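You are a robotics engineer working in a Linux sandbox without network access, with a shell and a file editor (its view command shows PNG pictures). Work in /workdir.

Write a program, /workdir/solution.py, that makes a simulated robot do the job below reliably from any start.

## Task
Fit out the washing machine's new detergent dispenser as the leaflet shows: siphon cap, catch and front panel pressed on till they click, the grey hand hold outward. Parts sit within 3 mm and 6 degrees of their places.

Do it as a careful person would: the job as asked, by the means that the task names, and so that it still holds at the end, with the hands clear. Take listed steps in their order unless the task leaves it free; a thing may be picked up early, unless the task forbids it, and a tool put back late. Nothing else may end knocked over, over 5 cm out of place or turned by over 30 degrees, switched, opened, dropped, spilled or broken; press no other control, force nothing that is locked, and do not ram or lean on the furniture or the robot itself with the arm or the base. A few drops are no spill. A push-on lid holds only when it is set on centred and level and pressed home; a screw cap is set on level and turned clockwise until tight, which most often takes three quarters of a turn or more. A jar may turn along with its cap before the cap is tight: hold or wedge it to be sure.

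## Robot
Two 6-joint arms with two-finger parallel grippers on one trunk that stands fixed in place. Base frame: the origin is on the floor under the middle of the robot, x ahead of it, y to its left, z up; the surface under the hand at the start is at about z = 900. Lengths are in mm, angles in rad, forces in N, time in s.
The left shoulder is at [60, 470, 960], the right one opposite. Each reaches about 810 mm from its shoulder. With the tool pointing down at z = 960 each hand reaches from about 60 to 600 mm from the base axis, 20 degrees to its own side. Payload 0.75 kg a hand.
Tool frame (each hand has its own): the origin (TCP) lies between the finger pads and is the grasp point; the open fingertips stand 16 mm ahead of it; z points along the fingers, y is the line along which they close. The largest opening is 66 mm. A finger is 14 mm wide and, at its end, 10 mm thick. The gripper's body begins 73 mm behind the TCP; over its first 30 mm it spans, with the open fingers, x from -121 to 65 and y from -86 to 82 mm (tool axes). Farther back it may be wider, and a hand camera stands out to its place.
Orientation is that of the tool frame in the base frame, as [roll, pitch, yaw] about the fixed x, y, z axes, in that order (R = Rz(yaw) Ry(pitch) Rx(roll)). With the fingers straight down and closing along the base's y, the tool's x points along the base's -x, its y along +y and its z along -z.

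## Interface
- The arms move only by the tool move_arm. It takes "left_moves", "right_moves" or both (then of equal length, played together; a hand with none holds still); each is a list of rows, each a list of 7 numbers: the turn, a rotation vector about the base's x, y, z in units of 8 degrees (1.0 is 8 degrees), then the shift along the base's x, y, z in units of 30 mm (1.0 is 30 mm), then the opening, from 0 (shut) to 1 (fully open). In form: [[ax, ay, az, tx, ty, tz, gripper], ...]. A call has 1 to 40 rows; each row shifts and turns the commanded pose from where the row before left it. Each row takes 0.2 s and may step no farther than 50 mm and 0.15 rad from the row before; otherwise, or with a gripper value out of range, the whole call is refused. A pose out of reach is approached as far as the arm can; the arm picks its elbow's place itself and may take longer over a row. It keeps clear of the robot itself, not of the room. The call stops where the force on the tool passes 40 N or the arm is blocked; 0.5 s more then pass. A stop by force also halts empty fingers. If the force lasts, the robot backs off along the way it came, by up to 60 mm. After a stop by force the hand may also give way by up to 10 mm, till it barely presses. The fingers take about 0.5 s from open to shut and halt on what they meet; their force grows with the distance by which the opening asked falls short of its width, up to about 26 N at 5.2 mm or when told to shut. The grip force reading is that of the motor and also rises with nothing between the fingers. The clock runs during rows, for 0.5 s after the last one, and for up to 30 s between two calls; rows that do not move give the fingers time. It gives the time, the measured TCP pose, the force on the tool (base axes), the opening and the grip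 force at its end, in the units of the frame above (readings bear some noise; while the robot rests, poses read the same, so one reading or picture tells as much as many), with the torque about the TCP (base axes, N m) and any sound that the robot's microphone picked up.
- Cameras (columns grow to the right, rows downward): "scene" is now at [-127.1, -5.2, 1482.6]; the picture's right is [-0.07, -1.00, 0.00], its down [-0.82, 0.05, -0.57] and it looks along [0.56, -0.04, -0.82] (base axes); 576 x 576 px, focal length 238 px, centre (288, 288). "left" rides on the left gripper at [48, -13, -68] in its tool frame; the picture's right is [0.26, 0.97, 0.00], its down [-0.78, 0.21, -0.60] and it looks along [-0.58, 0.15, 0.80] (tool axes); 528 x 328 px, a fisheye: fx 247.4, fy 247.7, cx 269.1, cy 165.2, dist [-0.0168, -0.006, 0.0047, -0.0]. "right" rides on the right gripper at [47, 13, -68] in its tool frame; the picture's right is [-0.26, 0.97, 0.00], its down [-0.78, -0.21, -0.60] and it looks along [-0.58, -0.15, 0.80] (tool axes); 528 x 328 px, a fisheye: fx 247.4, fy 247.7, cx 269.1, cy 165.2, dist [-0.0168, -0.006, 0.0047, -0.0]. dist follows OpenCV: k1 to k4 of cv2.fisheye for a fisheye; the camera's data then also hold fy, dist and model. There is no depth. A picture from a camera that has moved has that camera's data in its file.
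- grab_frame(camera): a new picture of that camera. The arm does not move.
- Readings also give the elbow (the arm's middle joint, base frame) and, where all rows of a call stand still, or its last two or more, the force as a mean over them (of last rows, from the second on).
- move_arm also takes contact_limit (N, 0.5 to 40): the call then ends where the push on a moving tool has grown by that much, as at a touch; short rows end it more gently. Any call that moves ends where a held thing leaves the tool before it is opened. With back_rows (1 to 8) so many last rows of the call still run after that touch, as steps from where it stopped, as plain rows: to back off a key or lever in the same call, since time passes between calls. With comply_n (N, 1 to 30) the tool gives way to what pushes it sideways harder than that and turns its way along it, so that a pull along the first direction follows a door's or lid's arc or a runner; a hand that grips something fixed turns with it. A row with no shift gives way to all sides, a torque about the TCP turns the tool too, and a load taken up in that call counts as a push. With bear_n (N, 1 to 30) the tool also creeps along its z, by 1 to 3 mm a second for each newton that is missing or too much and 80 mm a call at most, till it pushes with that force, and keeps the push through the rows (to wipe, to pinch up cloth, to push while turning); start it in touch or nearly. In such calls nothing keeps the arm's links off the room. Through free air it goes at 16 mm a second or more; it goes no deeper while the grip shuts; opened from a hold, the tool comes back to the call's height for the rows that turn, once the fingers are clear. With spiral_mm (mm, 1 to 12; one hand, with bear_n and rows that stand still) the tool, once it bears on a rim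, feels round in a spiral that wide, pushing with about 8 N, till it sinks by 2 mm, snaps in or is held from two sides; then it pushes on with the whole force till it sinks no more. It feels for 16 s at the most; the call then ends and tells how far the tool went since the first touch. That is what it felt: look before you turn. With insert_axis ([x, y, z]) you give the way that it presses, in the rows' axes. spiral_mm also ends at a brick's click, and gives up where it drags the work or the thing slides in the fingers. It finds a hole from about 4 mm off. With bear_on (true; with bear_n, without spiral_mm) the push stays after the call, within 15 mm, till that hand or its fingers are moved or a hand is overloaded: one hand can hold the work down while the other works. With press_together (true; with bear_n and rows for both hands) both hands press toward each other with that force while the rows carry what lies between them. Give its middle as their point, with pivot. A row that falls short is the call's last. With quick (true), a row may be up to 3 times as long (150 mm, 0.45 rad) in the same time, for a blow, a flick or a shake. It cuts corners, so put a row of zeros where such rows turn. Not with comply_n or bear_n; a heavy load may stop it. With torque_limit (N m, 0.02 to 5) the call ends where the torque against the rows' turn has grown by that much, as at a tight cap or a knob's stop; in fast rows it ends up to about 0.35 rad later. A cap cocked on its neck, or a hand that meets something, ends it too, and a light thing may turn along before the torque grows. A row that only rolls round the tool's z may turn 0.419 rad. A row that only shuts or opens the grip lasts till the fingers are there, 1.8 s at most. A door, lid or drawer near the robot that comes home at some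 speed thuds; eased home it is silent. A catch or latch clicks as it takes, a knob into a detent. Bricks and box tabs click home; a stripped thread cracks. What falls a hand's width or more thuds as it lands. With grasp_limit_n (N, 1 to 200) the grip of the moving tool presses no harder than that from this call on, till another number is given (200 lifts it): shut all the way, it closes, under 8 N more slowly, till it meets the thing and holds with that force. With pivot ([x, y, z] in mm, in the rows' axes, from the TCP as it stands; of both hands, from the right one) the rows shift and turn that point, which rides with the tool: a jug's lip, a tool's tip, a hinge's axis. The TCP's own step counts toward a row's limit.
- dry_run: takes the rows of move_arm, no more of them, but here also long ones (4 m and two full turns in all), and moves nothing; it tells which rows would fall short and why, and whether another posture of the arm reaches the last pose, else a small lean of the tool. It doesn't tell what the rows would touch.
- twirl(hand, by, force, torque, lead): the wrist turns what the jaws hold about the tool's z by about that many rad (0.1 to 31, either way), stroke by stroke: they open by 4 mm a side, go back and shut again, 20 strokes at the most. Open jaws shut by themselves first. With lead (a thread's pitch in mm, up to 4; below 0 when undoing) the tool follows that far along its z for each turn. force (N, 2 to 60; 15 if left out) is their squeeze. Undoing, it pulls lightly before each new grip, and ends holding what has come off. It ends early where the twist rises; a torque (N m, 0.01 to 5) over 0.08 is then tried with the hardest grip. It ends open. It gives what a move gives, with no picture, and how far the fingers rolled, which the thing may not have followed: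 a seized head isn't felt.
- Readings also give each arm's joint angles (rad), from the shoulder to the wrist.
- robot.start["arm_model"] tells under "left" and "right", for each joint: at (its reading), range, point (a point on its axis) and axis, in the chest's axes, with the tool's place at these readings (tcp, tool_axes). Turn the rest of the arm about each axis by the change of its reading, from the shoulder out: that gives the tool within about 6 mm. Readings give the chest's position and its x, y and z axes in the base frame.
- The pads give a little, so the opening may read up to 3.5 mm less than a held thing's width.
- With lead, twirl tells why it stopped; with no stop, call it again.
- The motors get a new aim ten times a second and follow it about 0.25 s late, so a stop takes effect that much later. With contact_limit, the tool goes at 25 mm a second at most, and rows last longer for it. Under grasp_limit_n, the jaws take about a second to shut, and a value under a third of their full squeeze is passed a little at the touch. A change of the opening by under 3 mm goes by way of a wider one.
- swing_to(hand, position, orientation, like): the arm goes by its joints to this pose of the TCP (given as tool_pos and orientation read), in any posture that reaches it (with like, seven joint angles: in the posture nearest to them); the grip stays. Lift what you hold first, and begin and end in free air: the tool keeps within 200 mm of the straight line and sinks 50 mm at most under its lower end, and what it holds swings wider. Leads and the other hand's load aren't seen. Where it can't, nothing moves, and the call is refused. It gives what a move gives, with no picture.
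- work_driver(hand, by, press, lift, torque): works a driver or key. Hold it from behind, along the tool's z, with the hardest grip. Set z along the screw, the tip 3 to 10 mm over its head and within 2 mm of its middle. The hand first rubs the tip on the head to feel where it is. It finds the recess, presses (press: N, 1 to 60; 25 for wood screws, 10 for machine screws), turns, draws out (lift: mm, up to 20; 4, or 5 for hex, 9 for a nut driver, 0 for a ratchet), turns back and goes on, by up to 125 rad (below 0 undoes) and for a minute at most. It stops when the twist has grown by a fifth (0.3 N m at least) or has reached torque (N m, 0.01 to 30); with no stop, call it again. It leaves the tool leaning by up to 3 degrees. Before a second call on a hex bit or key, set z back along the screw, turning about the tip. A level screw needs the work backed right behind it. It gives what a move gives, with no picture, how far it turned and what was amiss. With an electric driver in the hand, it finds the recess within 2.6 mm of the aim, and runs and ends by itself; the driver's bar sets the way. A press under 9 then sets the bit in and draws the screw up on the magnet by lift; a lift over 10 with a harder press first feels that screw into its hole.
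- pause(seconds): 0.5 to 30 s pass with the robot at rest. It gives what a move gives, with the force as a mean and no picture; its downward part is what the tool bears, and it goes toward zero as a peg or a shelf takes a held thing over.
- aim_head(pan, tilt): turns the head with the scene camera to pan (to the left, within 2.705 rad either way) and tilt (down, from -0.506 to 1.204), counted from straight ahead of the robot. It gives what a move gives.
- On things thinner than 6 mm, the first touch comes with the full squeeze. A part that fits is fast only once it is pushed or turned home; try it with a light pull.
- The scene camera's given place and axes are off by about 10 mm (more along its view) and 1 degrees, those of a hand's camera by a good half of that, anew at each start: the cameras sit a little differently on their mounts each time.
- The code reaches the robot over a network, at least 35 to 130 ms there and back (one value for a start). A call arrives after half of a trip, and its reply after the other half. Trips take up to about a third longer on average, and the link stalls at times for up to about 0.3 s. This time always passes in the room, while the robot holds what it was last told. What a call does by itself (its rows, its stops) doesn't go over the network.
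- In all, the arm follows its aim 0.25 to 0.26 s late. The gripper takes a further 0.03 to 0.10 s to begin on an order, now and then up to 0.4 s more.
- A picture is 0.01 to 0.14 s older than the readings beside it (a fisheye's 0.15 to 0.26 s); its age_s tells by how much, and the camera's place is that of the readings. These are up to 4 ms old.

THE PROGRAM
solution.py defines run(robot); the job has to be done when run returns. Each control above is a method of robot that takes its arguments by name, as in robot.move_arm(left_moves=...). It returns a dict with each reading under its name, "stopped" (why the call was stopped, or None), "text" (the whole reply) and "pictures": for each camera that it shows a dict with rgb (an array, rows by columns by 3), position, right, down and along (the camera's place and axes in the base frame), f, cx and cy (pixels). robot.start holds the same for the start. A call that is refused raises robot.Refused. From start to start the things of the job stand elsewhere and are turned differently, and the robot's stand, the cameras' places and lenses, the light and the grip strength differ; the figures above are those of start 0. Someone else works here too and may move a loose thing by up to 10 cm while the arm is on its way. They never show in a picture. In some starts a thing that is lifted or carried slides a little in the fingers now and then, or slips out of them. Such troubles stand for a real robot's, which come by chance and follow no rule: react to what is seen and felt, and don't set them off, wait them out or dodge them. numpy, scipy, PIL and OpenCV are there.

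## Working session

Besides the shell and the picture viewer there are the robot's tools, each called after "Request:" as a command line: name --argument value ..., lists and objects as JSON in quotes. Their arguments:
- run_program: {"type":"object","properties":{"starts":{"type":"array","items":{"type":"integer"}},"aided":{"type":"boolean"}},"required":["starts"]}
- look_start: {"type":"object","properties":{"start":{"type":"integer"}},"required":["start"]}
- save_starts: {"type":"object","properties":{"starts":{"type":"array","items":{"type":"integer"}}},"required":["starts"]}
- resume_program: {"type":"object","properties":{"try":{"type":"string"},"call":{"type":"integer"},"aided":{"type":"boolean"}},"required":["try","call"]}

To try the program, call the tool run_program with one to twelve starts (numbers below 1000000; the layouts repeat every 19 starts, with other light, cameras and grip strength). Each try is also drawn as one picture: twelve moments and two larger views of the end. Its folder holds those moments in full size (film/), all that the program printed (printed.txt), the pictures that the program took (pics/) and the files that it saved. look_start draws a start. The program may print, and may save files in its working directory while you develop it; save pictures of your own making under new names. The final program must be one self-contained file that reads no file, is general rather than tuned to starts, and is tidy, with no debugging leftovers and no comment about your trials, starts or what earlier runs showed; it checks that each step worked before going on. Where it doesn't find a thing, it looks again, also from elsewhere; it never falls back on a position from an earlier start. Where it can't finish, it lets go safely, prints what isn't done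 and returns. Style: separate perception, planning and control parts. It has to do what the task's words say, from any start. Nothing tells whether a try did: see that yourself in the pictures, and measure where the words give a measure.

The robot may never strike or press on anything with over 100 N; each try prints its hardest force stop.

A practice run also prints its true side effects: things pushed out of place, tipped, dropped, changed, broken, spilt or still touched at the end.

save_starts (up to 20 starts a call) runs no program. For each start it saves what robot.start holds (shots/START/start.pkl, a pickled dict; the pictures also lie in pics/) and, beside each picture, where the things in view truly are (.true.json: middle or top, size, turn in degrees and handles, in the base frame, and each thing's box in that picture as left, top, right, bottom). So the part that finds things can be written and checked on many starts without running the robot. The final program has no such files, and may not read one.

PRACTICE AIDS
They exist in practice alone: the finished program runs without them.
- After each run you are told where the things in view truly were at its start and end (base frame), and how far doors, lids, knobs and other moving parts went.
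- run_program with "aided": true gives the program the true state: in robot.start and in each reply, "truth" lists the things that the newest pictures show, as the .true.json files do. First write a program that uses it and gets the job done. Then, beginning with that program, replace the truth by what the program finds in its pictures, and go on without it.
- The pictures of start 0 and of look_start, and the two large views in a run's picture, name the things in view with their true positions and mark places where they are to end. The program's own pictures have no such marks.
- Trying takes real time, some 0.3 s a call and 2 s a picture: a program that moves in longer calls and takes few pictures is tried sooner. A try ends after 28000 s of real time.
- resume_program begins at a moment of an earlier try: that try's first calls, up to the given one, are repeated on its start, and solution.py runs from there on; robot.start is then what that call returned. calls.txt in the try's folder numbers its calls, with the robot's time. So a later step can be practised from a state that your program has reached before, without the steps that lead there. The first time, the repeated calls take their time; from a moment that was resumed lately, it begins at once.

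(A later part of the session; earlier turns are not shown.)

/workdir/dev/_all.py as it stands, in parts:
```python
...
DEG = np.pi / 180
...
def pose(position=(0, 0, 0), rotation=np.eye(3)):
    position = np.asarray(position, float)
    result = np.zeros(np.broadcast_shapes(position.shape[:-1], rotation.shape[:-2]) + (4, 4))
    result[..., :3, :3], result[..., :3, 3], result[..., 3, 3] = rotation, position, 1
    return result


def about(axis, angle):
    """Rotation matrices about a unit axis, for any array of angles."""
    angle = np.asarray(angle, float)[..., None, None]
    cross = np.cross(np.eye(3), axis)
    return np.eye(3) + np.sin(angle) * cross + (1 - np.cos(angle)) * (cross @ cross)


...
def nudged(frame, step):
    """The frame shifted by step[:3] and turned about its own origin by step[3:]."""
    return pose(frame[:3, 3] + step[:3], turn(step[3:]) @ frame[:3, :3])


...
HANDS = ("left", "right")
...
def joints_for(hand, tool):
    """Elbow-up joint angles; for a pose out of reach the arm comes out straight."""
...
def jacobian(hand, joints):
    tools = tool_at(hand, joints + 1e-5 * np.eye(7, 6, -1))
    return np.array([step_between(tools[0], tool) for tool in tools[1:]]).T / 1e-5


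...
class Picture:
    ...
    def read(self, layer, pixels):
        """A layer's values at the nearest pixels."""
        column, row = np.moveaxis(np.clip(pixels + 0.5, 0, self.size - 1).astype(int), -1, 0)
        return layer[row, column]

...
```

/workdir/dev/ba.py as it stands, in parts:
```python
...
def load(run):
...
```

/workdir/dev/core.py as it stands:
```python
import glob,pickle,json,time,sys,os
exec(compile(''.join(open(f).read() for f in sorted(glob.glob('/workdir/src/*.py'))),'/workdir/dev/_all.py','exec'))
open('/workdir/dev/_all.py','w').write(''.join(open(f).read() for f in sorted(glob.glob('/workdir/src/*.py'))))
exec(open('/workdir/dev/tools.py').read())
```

```bash
cd /workdir && python3 dev/maps.py; ls runs/007_start0; ls pics | head; tail -30 runs/007_start0/log.txt
```

```text
calls.txt
film
film.png
log.pkl
log.txt
pics
printed.txt
solution.py
survey.pkl
[4 t=9]   see scene dispenser ok  q=0.79 s=1 n=267 d=859 step [-3.2  3.4 -9.2  0.1  0.8  0.9] err [34.2 -1.7  0.  -0.4]
[4 t=9]   see scene front pan ok  q=0.82 s=0 n=75 d=770 step [ 0.3  3.1 -3.5 -0.  -2.3 -2.7] err [32.9 -0.1 -0.   0. ]
[4 t=9]   see scene cover     ok  q=0.73 s=0 n=32 d=895 step [-0.2 -0.2  0.   0.1  2.5  2.9] err [37.2 -2.8  0.   0. ]
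[4 t=9]   see scene catch     ok  q=0.58 s=0 n=17 d=846 step [ 1.6 -1.3  0.7  0.   0.6  0.7] err [33.1 -0.3  0.   5.5]
[4 t=9]   see scene siphon ca ok  q=0.76 s=0 n=18 d=868 step [ 0.7  0.6 -0.3  0.   0.   0. ] err [36.4 -2.5 -0.   0. ]
[4 t=9]   see scene flap      NO  q=0.43 s=3 n=19 d=885 step [ 2.  -5.4  2.2 -0.1 -6.5 -7.7] err [ 20.    2.    0.  -34.2]
[4 t=9] edge 315.66101694915255 [dispenser, front panel, cover, catch, siphon cap, flap, flap stand]
[6 t=22]   see left  dispenser ok  q=0.75 s=9 n=818 d=263 step [11.4 -1.5  0.5  2.8 -3.4  0.7] err [-4.5 -3.9 -0.   1.2]
[8 t=34]   see right front pan ok  q=0.69 s=2 n=212 d=208 step [-1.5  0.7 -0.2  1.2  2.6 -1.3] err [ -1.5   5.7  -0.  180. ]
[10 t=42]   see right cover     ok  q=0.81 s=1 n=174 d=189 step [-0.1  1.3 -0.7 -0.7  0.8 -1.6] err [-0.4  5.7  0.  -0.9]
[10 t=42]   see right catch     ok  q=0.61 s=2 n=63 d=200 step [-3.3 -1.7  0.7 -0.3  3.4 -4. ] err [-0.8  8.3 -0.1 -0.3]
[12 t=50]   see right cover     ok  q=0.77 s=1 n=100 d=235 step [ 0.3 -2.1 -0.2 -0.1 -0.   0.1] err [-1.6  5.6  0.1 -0.3]
[12 t=50]   see right catch     ok  q=0.57 s=1 n=62 d=256 step [ 0.  -0.7  0.5 -0.1  0.3  0. ] err [-1.1  6.5 -0.1  0.8]
[12 t=50]   see right siphon ca ok  q=0.78 s=1 n=87 d=204 step [-0.8  0.8 -0.7  0.   0.2  0.5] err [-3.8  4.7  0.1  0. ]
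[14 t=56]   see right cover     ok  q=0.86 s=2 n=135 d=244 step [ 1.   2.5 -1.  -0.2  0.4  0.1] err [-2.5  5.   0.1  0.5]
[14 t=56]   see right catch     ok  q=0.76 s=5 n=59 d=214 step [-1.9  0.3  0.6  0.1  0.2  0.2] err [-2.9  3.8 -0.4  1.1]
[14 t=56]   see right flap      ok  q=0.53 s=7 n=98 d=233 step [-6.5  4.4  4.8 -0.  -9.2 12.8] err [-2.7  5.2 -0.1  1.9]
[14 t=56] edge 314.3050847457627
[14 t=56] dispenser 1 [-4.5 -3.9 -0.   1.2]
[14 t=56] front panel 1 [  -5.5    5.8   -0.  -179.1]
[14 t=56] cover 3 [-3.7  6.2  0.4  0.8]
[14 t=56] catch 3 [-3.   4.9 -0.3  1.4]
[14 t=56] siphon cap 1 [-6.6  5.7  0.1  0. ]
[14 t=56] flap 1 [-2.7  5.2 -0.1  1.9]
```

View /workdir/view/a.png

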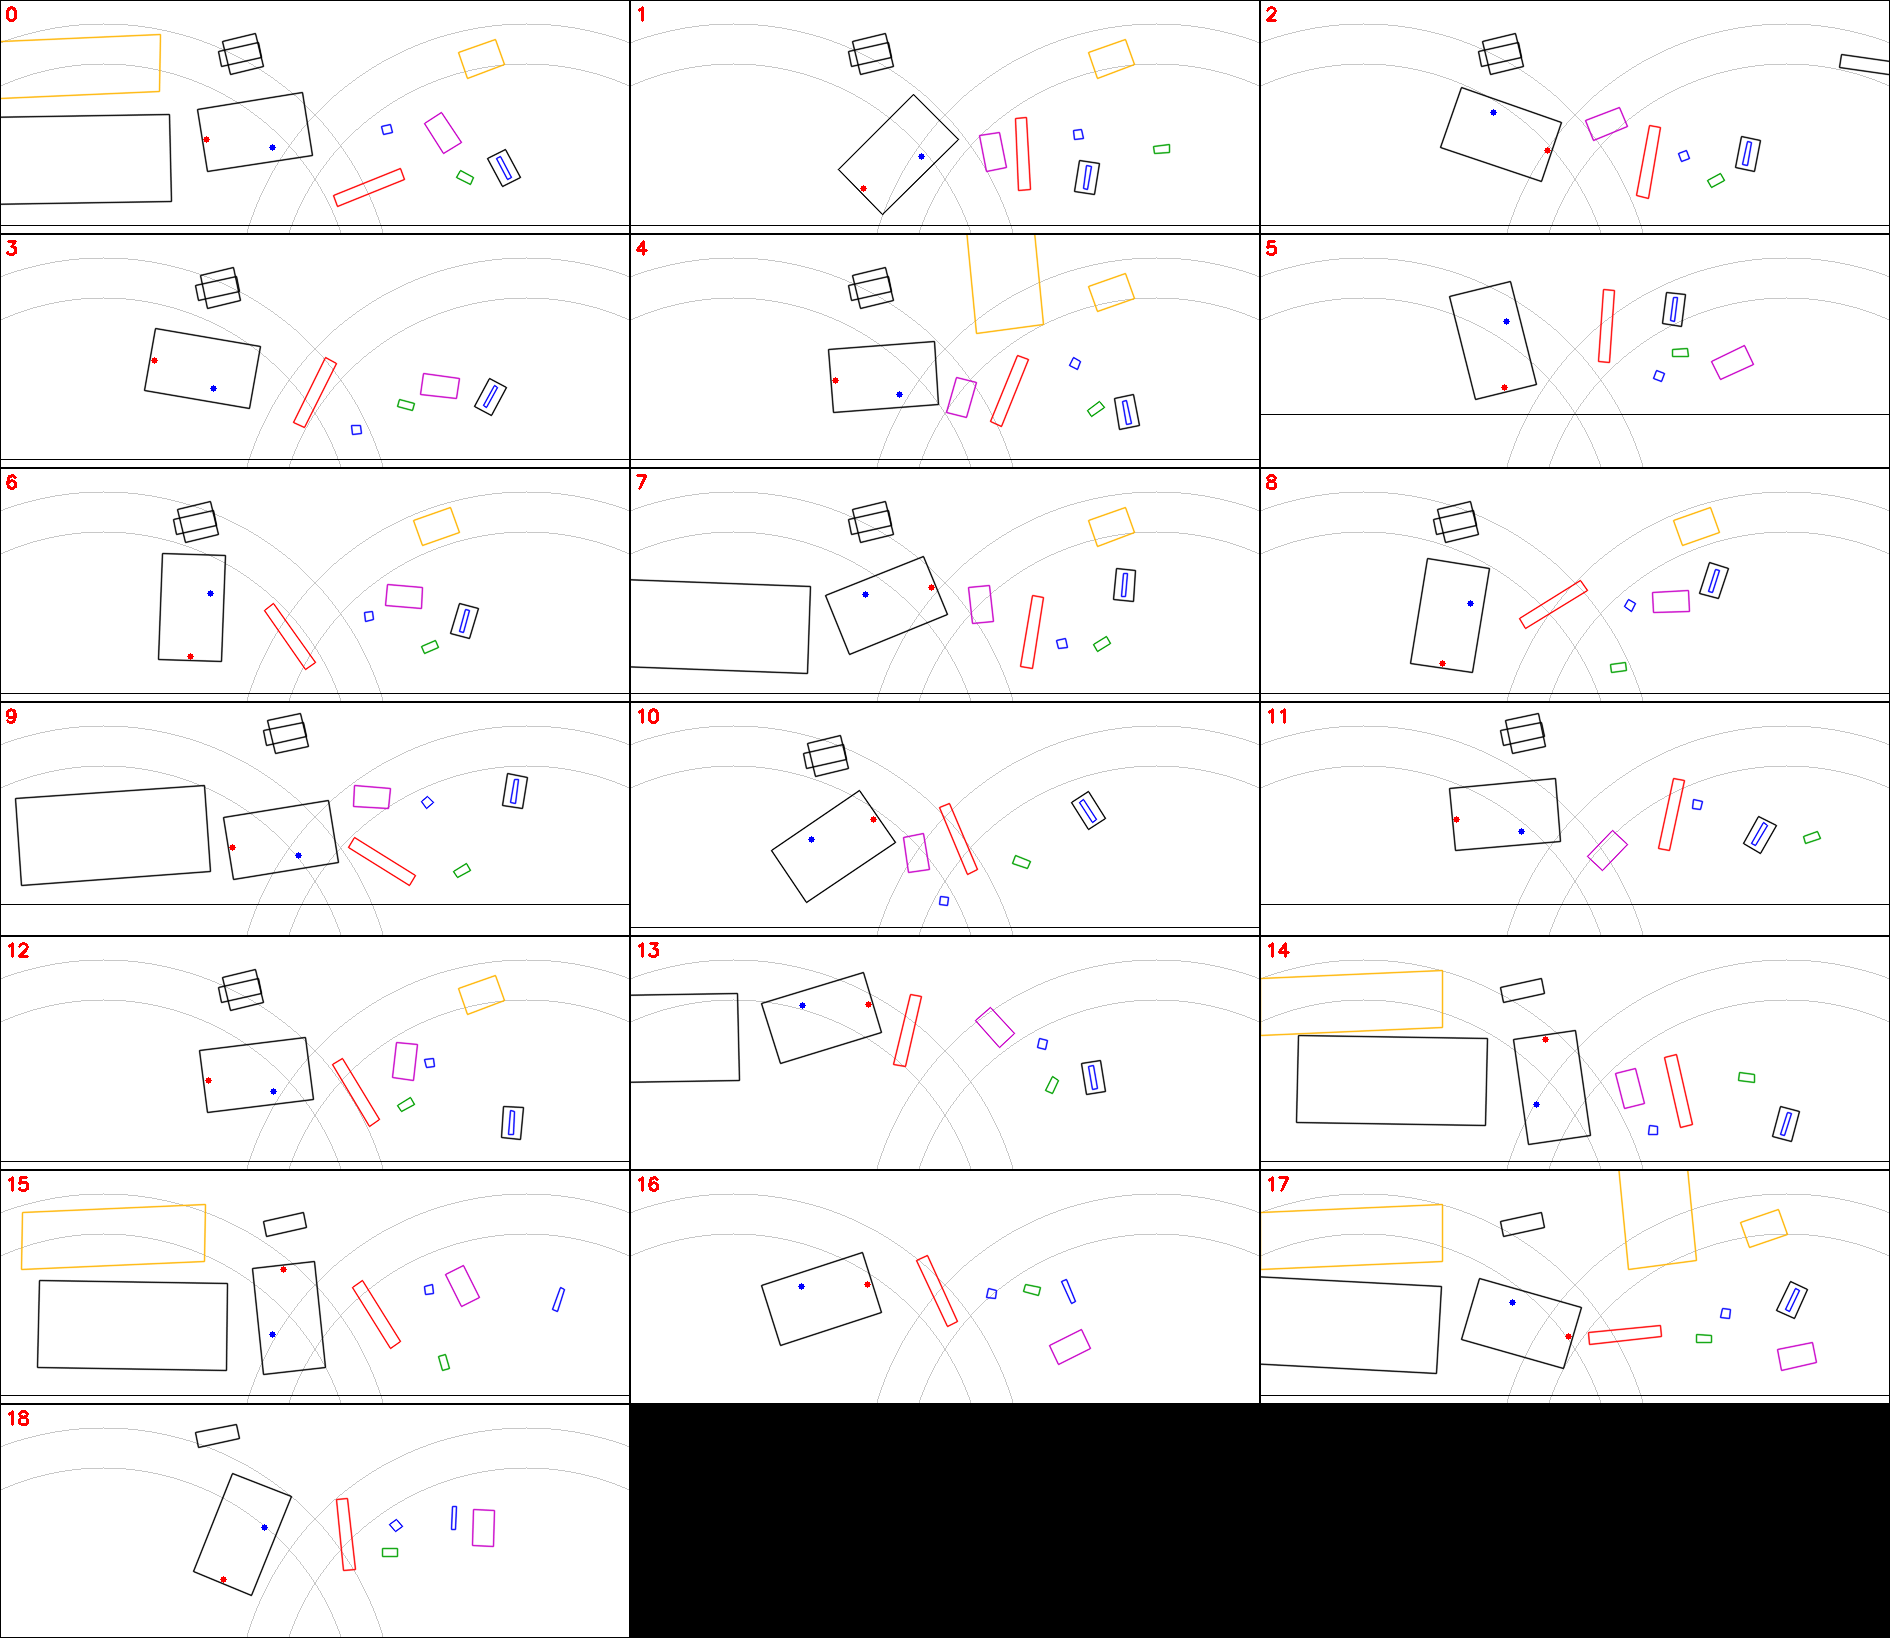

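```bash
cd /workdir && cat > dev/k1.py <<'E'
exec(open('/workdir/dev/core.py').read())
def rd(r,h): return pose(r[h+'_tool_pos'],Rotation.from_euler('xyz',r[h+'_orientation']).as_matrix())
D=[]
for f in sorted(glob.glob('/workdir/runs/007_*/log.pkl')):
    L=pickle.load(open(f,'rb'))
    for h in HANDS:
        cmd=rd(L[0][2],h); rows=[]
        for name,k,r in L[1:]:
            if name!='move_arm' or h+'_moves' not in k: continue
            if r['stopped'] or 'out of reach' in r['text']: break
            for row in k[h+'_moves']: cmd=nudged(cmd,np.r_[np.array(row[3:6])*30,np.array(row[:3])*8*DEG])
            q=joints_for(h,rd(r,h)); J=jacobian(h,q); w=np.r_[np.array(r[h+'_contact_force'])/1000,r[h+'_torque']]
            rows.append(np.r_[joints_for(h,cmd)-q,J.T@w,q])
        if rows: D.append(np.array(rows))
for j in range(6):
    x=np.concatenate([d[:,j]-d[:,j].mean() for d in D]); y=np.concatenate([d[:,6+j]-d[:,6+j].mean() for d in D])
    k=x@y/(x@x); print(j,'K',round(k,1),'corr',round(np.corrcoef(x,y)[0,1],2),'lag sd mrad',round(x.std()*1e3,1),'res',round((y-k*x).std(),3),'tau sd',round(y.std(),3),'mean lag',round(np.concatenate([d[:,j] for d in D]).mean()*1e3,1))
np.set_printoptions(precision=2)
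print(np.c_[D[1][:,:6]*1e3,D[1][:,6:]])
print(L[-1][2]['text'] if 'text' in L[-1][2] else '')
E
python3 dev/k1.py
```

```text
0 K -0.9 corr -0.03 lag sd mrad 9.6 res 0.254 tau sd 0.254 mean lag -1.5
1 K 53.0 corr 0.64 lag sd mrad 12.3 res 0.787 tau sd 1.023 mean lag -0.3
2 K -147.9 corr -0.69 lag sd mrad 18.6 res 2.898 tau sd 3.992 mean lag 2.9
3 K 21.7 corr 0.44 lag sd mrad 4.6 res 0.206 tau sd 0.229 mean lag 1.1
4 K 173.1 corr 0.5 lag sd mrad 7.5 res 2.264 tau sd 2.609 mean lag -3.6
5 K 0.5 corr 0.12 lag sd mrad 9.6 res 0.039 tau sd 0.039 mean lag -1.1
[[ 11.49  -5.47  20.09  -3.4   -7.73  16.35   0.23  -0.06  -3.07   0.23  -0.72  -0.07  -0.36  -0.74   1.96   0.     1.91   0.84]
 [  5.99  17.5  -26.19  -1.09   6.06   3.43  -0.41   1.37   5.76  -0.07   3.85   0.06   0.91   0.17   1.48  -0.     1.51   0.64]
 [  5.87  19.13 -28.27  -1.91   2.29   8.69   0.6    1.97   6.42   0.09   4.3    0.04   0.5    0.3    1.36   0.03   1.49   0.61]
 [ 11.06  11.15 -23.24  -3.88  12.35   7.68   0.08   2.86   6.83   0.05   4.25  -0.04   0.65   0.44   1.08   0.02   1.62   0.67]
 [  5.66  -9.9   -6.4    3.11  -0.74  12.58   0.02  -0.34  -5.08   0.01  -2.87   0.01   0.33  -0.08   1.72   0.02   1.48   0.96]
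 [ 13.78 -15.53  21.87  -0.43   2.03  20.41   0.17  -0.09  -3.62   0.34  -2.2    0.04  -0.38  -0.73   1.95   0.03   1.88   0.97]]
time_s: 71.0
left_tool_pos: [180.9, 475.3, 1124.7]
left_orientation: [-3.137, -0.012, 3.082]
left_contact_force: [6.0, -0.9, 6.9]
left_torque: [-0.04, -0.23, 0.03]
left_opening: 66.1
left_gripper_force: 0.0
left_joint angles: [-0.049, -0.74, 0.0, 1.962, 0.003, 1.934, -0.108]
left_elbow: [-95.3, 462.4, 1224.6]
right_tool_pos: [177.8, -512.2, 1131.8]
right_orientation: [3.133, 0.017, 2.124]
right_contact_force: [7.9, -1.1, 9.3]
right_torque: [-0.21, -0.31, -0.13]
right_opening: 66.0
right_gripper_force: 0.1
right_joint angles: [-0.337, -0.738, 0.0, 1.936, -0.005, 1.927, 0.679]
right_elbow: [-87.1, -418.4, 1221.0]
right joints allow a turn about the tool's z of: [2.269, -3.665]
chest position: [0.0, -0.0, 960.0]
chest axes: [[1.0, 0.0, 0.0], [0.0, 1.0, 0.0], [0.0, 0.0, 1.0]]
head pan, tilt: [0.002, 0.85]
```

```bash
cd /workdir && cat > dev/k2.py <<'E'
exec(open('/workdir/dev/core.py').read())
np.set_printoptions(precision=2)
def rd(r,h): return pose(r[h+'_tool_pos'],Rotation.from_euler('xyz',r[h+'_orientation']).as_matrix())
D=[]
for f in sorted(glob.glob('/workdir/runs/00[3-7]_*/log.pkl')):
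    L=pickle.load(open(f,'rb'))
    for h in HANDS:
        prev=None
        for e in L:
            if len(e)!=3: continue
            name,k,r=e
            if not isinstance(r,dict) or h+'_tool_pos' not in r: continue
            q=joints_for(h,rd(r,h))
            if name=='move_arm' and h+'_moves' in k and prev is not None:
                D.append(np.r_[q,np.sign(q-prev),about(Z,-q[0])@r[h+'_contact_force'],about(Z,-q[0])@r[h+'_torque'],bool(r['stopped'])])
            prev=q
D=np.array(D); D=D[np.argsort(D[:,2])]
print(len(D)); print(D[:14][:,[1,2,4,6,7,8,9,10,11,12,13,14,15,16,17,18]]); print(D[30::12][:,[1,2,4,6,7,8,9,10,11,12,13,14,15,16,17,18]])
E
python3 dev/k2.py
```

```text
92
[[  0.56   0.77   1.83   1.     1.    -1.    -1.    -1.     1.   -24.41   0.1   -9.9    0.1    0.1    0.05   0.  ]
 [  0.55   0.8    1.82   1.     1.    -1.     1.    -1.    -1.   -26.78  -0.48 -10.9    0.11   0.39  -0.01   0.  ]
 [  0.52   0.9    1.75  -1.     1.    -1.     1.    -1.    -1.    29.05  -0.15   8.4    0.13   0.41   0.     0.  ]
 [  0.55   0.92   1.69   1.     1.    -1.     1.    -1.     1.   -16.52  -1.01  -4.7   -0.04   0.37   0.01   0.  ]
 [  0.5    0.93   1.76  -1.     1.    -1.    -1.    -1.     1.    29.21   0.93   9.3   -0.12   0.35   0.     0.  ]
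 [  0.42   0.94   1.8   -1.     1.    -1.    -1.    -1.     1.   -23.34  -0.92  -9.6   -0.02   0.44   0.01   0.  ]
 [  0.36   1.03   1.77  -1.     1.    -1.     1.    -1.    -1.   -23.46  -0.59 -10.1    0.08   0.45   0.05   0.  ]
 [  0.48   1.08   1.61  -1.     1.    -1.     1.    -1.     1.   -23.46   0.67  -8.2   -0.11  -0.35  -0.06   0.  ]
 [  0.44   1.08   1.62   1.     1.    -1.    -1.     1.     1.   -23.4   -0.07  -9.7    0.1   -0.44   0.03   0.  ]
 [  0.47   1.09   1.6   -1.     1.    -1.     1.    -1.    -1.   -20.75   1.06  -4.4   -0.07   0.33  -0.01   0.  ]
 [  0.38   1.13   1.65  -1.     1.    -1.     1.     1.     1.   -22.74  -0.15  -9.9   -0.12  -0.43   0.02   0.  ]
 [  0.38   1.14   1.63   1.     1.    -1.    -1.     1.    -1.   -21.85   0.03  -8.5    0.07  -0.46  -0.04   0.  ]
 [  0.26   1.19   1.71  -1.     1.    -1.    -1.    -1.     1.   -16.34   0.35  -6.1    0.06   0.45   0.04   0.  ]
 [  0.29   1.2    1.37  -1.    -1.     1.    -1.    -1.    -1.    21.87   0.65   7.5    0.14   0.33  -0.11   0.  ]]
[[  0.13   1.54   1.5    1.     1.    -1.    -1.    -1.    -1.   -14.49  -0.54  -4.4    0.08   0.35  -0.02   0.  ]
 [ -0.15   1.91   1.4    1.     1.    -1.     1.     1.     1.   -13.6   -0.11  -7.1   -0.03  -0.45   0.06   0.  ]
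 [ -0.73   1.95   1.92   1.    -1.     1.    -1.     1.     1.     7.92  -2.4    8.     0.02  -0.35   0.07   0.  ]
 [ -0.73   1.96   1.9   -1.    -1.     1.    -1.     1.    -1.     7.86   1.27   6.1   -0.09  -0.38  -0.09   0.  ]
 [ -0.76   1.96   1.9    1.    -1.     1.     1.    -1.     1.    -4.62  -1.95  -0.4   -0.1    0.46  -0.07   0.  ]
 [ -0.22   1.99   1.37  -1.    -1.     1.     1.    -1.    -1.    15.34   1.71   5.1   -0.1    0.46  -0.01   0.  ]]
```

```bash
cd /workdir && python3 - <<'E'
import pickle
L=pickle.load(open('runs/007_start0/log.pkl','rb'))
for n,k,r in L[:8]: print(n,[a for a in r if not a.startswith(('left_','right_'))],list(r.get('pictures',{})),len(r.get('truth',[])))
print(L[6][2]['text']); print(L[6][2]['truth'][0]); print({k:v for k,v in L[6][2]['pictures']['left'].items() if k!='rgb'})
E
head -20 runs/007_start0/calls.txt | cut -c1-150; cat runs/007_start0/printed.txt; grep -n "" runs/007_start17/log.txt | tail -22; cat runs/007_start17/printed.txt | tail -8
```

```text
start ['stopped', 'text', 'time_s', 'chest position', 'chest axes', 'head pan, tilt', 'truth', 'pictures', 'arm_model'] ['scene', 'right', 'left'] 14
move_arm ['stopped', 'text', 'time_s', "left joints allow a turn about the tool's z of", 'chest position', 'chest axes', 'head pan, tilt', 'truth', 'pictures'] [] 10
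move_arm ['stopped', 'text', 'time_s', "right joints allow a turn about the tool's z of", 'chest position', 'chest axes', 'head pan, tilt', 'truth', 'pictures'] [] 10
aim_head ['stopped', 'text', 'time_s', 'chest position', 'chest axes', 'head pan, tilt', 'truth', 'pictures'] [] 10
grab_frame ['stopped', 'text', 'taken', 'truth', 'pictures'] ['scene'] 10
move_arm ['stopped', 'text', 'time_s', "left joints allow a turn about the tool's z of", 'chest position', 'chest axes', 'head pan, tilt', 'truth', 'pictures'] [] 14
grab_frame ['stopped', 'text', 'taken', 'truth', 'pictures'] ['left'] 14
move_arm ['stopped', 'text', 'time_s', "right joints allow a turn about the tool's z of", 'chest position', 'chest axes', 'head pan, tilt', 'truth', 'pictures'] [] 15
taken
{'name': 'white detergent dispenser', 'centre': [466.0, 134.0, 925.0], 'size': [236.0, 140.0, 51.0], 'yaw': -81.0, 'tilt': 0, 'foot_top_z': [900.0, 951.0]}
{'position': array([ 348.8,  165.4, 1139.8]), 'right': array([0.003 , 0.9997, 0.0223]), 'down': array([ 0.8101, -0.0156,  0.5861]), 'along': array([ 0.5863,  0.0164, -0.8099]), 'f': 247.4, 'cx': 269.1, 'cy': 165.2, 'fy': 247.7, 'dist': array([-0.0168, -0.006 ,  0.0047, -0.    ]), 'model': 'fisheye', 'age_s': 0.203}
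1 3.7 s move_arm
2 7.9 s move_arm
3 9.1 s aim_head
4 9.2 s grab_frame
5 22.1 s move_arm
6 22.2 s grab_frame
7 34.0 s move_arm
8 34.1 s grab_frame
9 41.7 s move_arm
10 41.8 s grab_frame
11 50.5 s move_arm
12 50.5 s grab_frame
13 56.1 s move_arm
14 56.2 s grab_frame
15 64.2 s move_arm
16 67.1 s move_arm
cpu 38 calls 17
1:[4 t=8]   see scene dispenser ok  q=0.76 s=4 n=375 d=813 step [21.4 -2.3 16.4 -0.6 -2.5 -3.1] err [-18.   25.6   0.    1. ]
2:[4 t=8]   see scene front pan ok  q=0.71 s=0 n=91 d=788 step [ 1.8 -1.   0.  -0.2  0.3  0.1] err [-14.8  26.7   0.   -0.2]
3:[4 t=8]   see scene cover     ok  q=0.83 s=0 n=44 d=892 step [ 1.7 -0.6  0.9 -0.   1.   1.3] err [-12.1  29.2   0.    0.7]
4:[4 t=8]   see scene catch     ok  q=0.71 s=0 n=22 d=824 step [ 0.4 -1.2  1.1  0.   1.   1.1] err [-15.8  28.7   0.    3.4]
5:[4 t=8]   see scene siphon ca ok  q=0.81 s=0 n=22 d=875 step [-0.3  1.8 -1.3  0.   0.   0. ] err [-14.8  29.3  -0.    0. ]
6:[4 t=8]   see scene flap      ok  q=0.59 s=1 n=20 d=950 step [ 0.   0.7 -0.5 -0.1 -3.9 -4.5] err [-16.7  32.9  -0.   -1. ]
7:[4 t=8] edge 266.0 [dispenser, front panel, cover, catch, siphon cap, flap, flap stand]
8:[6 t=23]   see left  dispenser ok  q=0.66 s=3 n=697 d=272 step [-24.7   7.8   0.2  -1.1  -4.    0.4] err [ 3.5  7.   0.  -0.5]
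9:[6 t=23]   see left  front pan ok  q=0.58 s=2 n=109 d=402 step [-7.2 -7.7 -4.9 -0.3 -4.1  5.8] err [ 9.3 11.  -0.   0.7]
10:[8 t=36]   see right cover     ok  q=0.81 s=11 n=151 d=199 step [-13.9  18.5  -6.3   0.6   0.5  -0. ] err [-10.1  25.9   0.    2. ]
11:[8 t=36]   see right flap      ok  q=0.78 s=3 n=61 d=263 step [ 2.2 -3.3  0.5  0.3  0.7 -2.4] err [-16.   32.   -0.1   0.4]
12:[10 t=45]   see right cover     NO  q=0.46 s=10 n=113 d=279 step [-6.8 -4.6 -8.1  0.4 -0.8  0. ] err [-9.3 25.4  0.1  1. ]
13:[10 t=45]   see right catch     ok  q=0.65 s=8 n=77 d=199 step [-6.9 -3.7 -2.6  1.2 -0.8  0.7] err [-13.6  24.7   0.    2.9]
14:[10 t=45]   see right siphon ca ok  q=0.82 s=3 n=69 d=241 step [-2.1 -1.2 -2.6  0.2 -0.5  0.7] err [-12.2  26.6   0.1   0. ]
15:[10 t=45] edge 263.96610169491527
16:[10 t=45] dispenser 1 [5.8 8.4 0.  1. ]
17:[10 t=45] front panel 1 [ 9.3 11.  -0.   0.7]
18:[10 t=45] cover 1 [-5.  23.7 -0.   1.6]
19:[10 t=45] catch 1 [-12.9  24.8   0.    3.6]
20:[10 t=45] siphon cap 1 [-12.2  26.6   0.1   0. ]
21:[10 t=45] flap 1 [-13.2  32.   -0.    1. ]
                    ~~~~~~~~~^^^
  File "solution.py", line 1231, in park
    self.go(hand, goal)
    ~~~~~~~^^^^^^^^^^^^
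  File "solution.py", line 1226, in go
    raise Setback(f"the {hand} hand found no clear way")
<run_path>.Setback: the left hand found no clear way
cpu 35 calls 11
```

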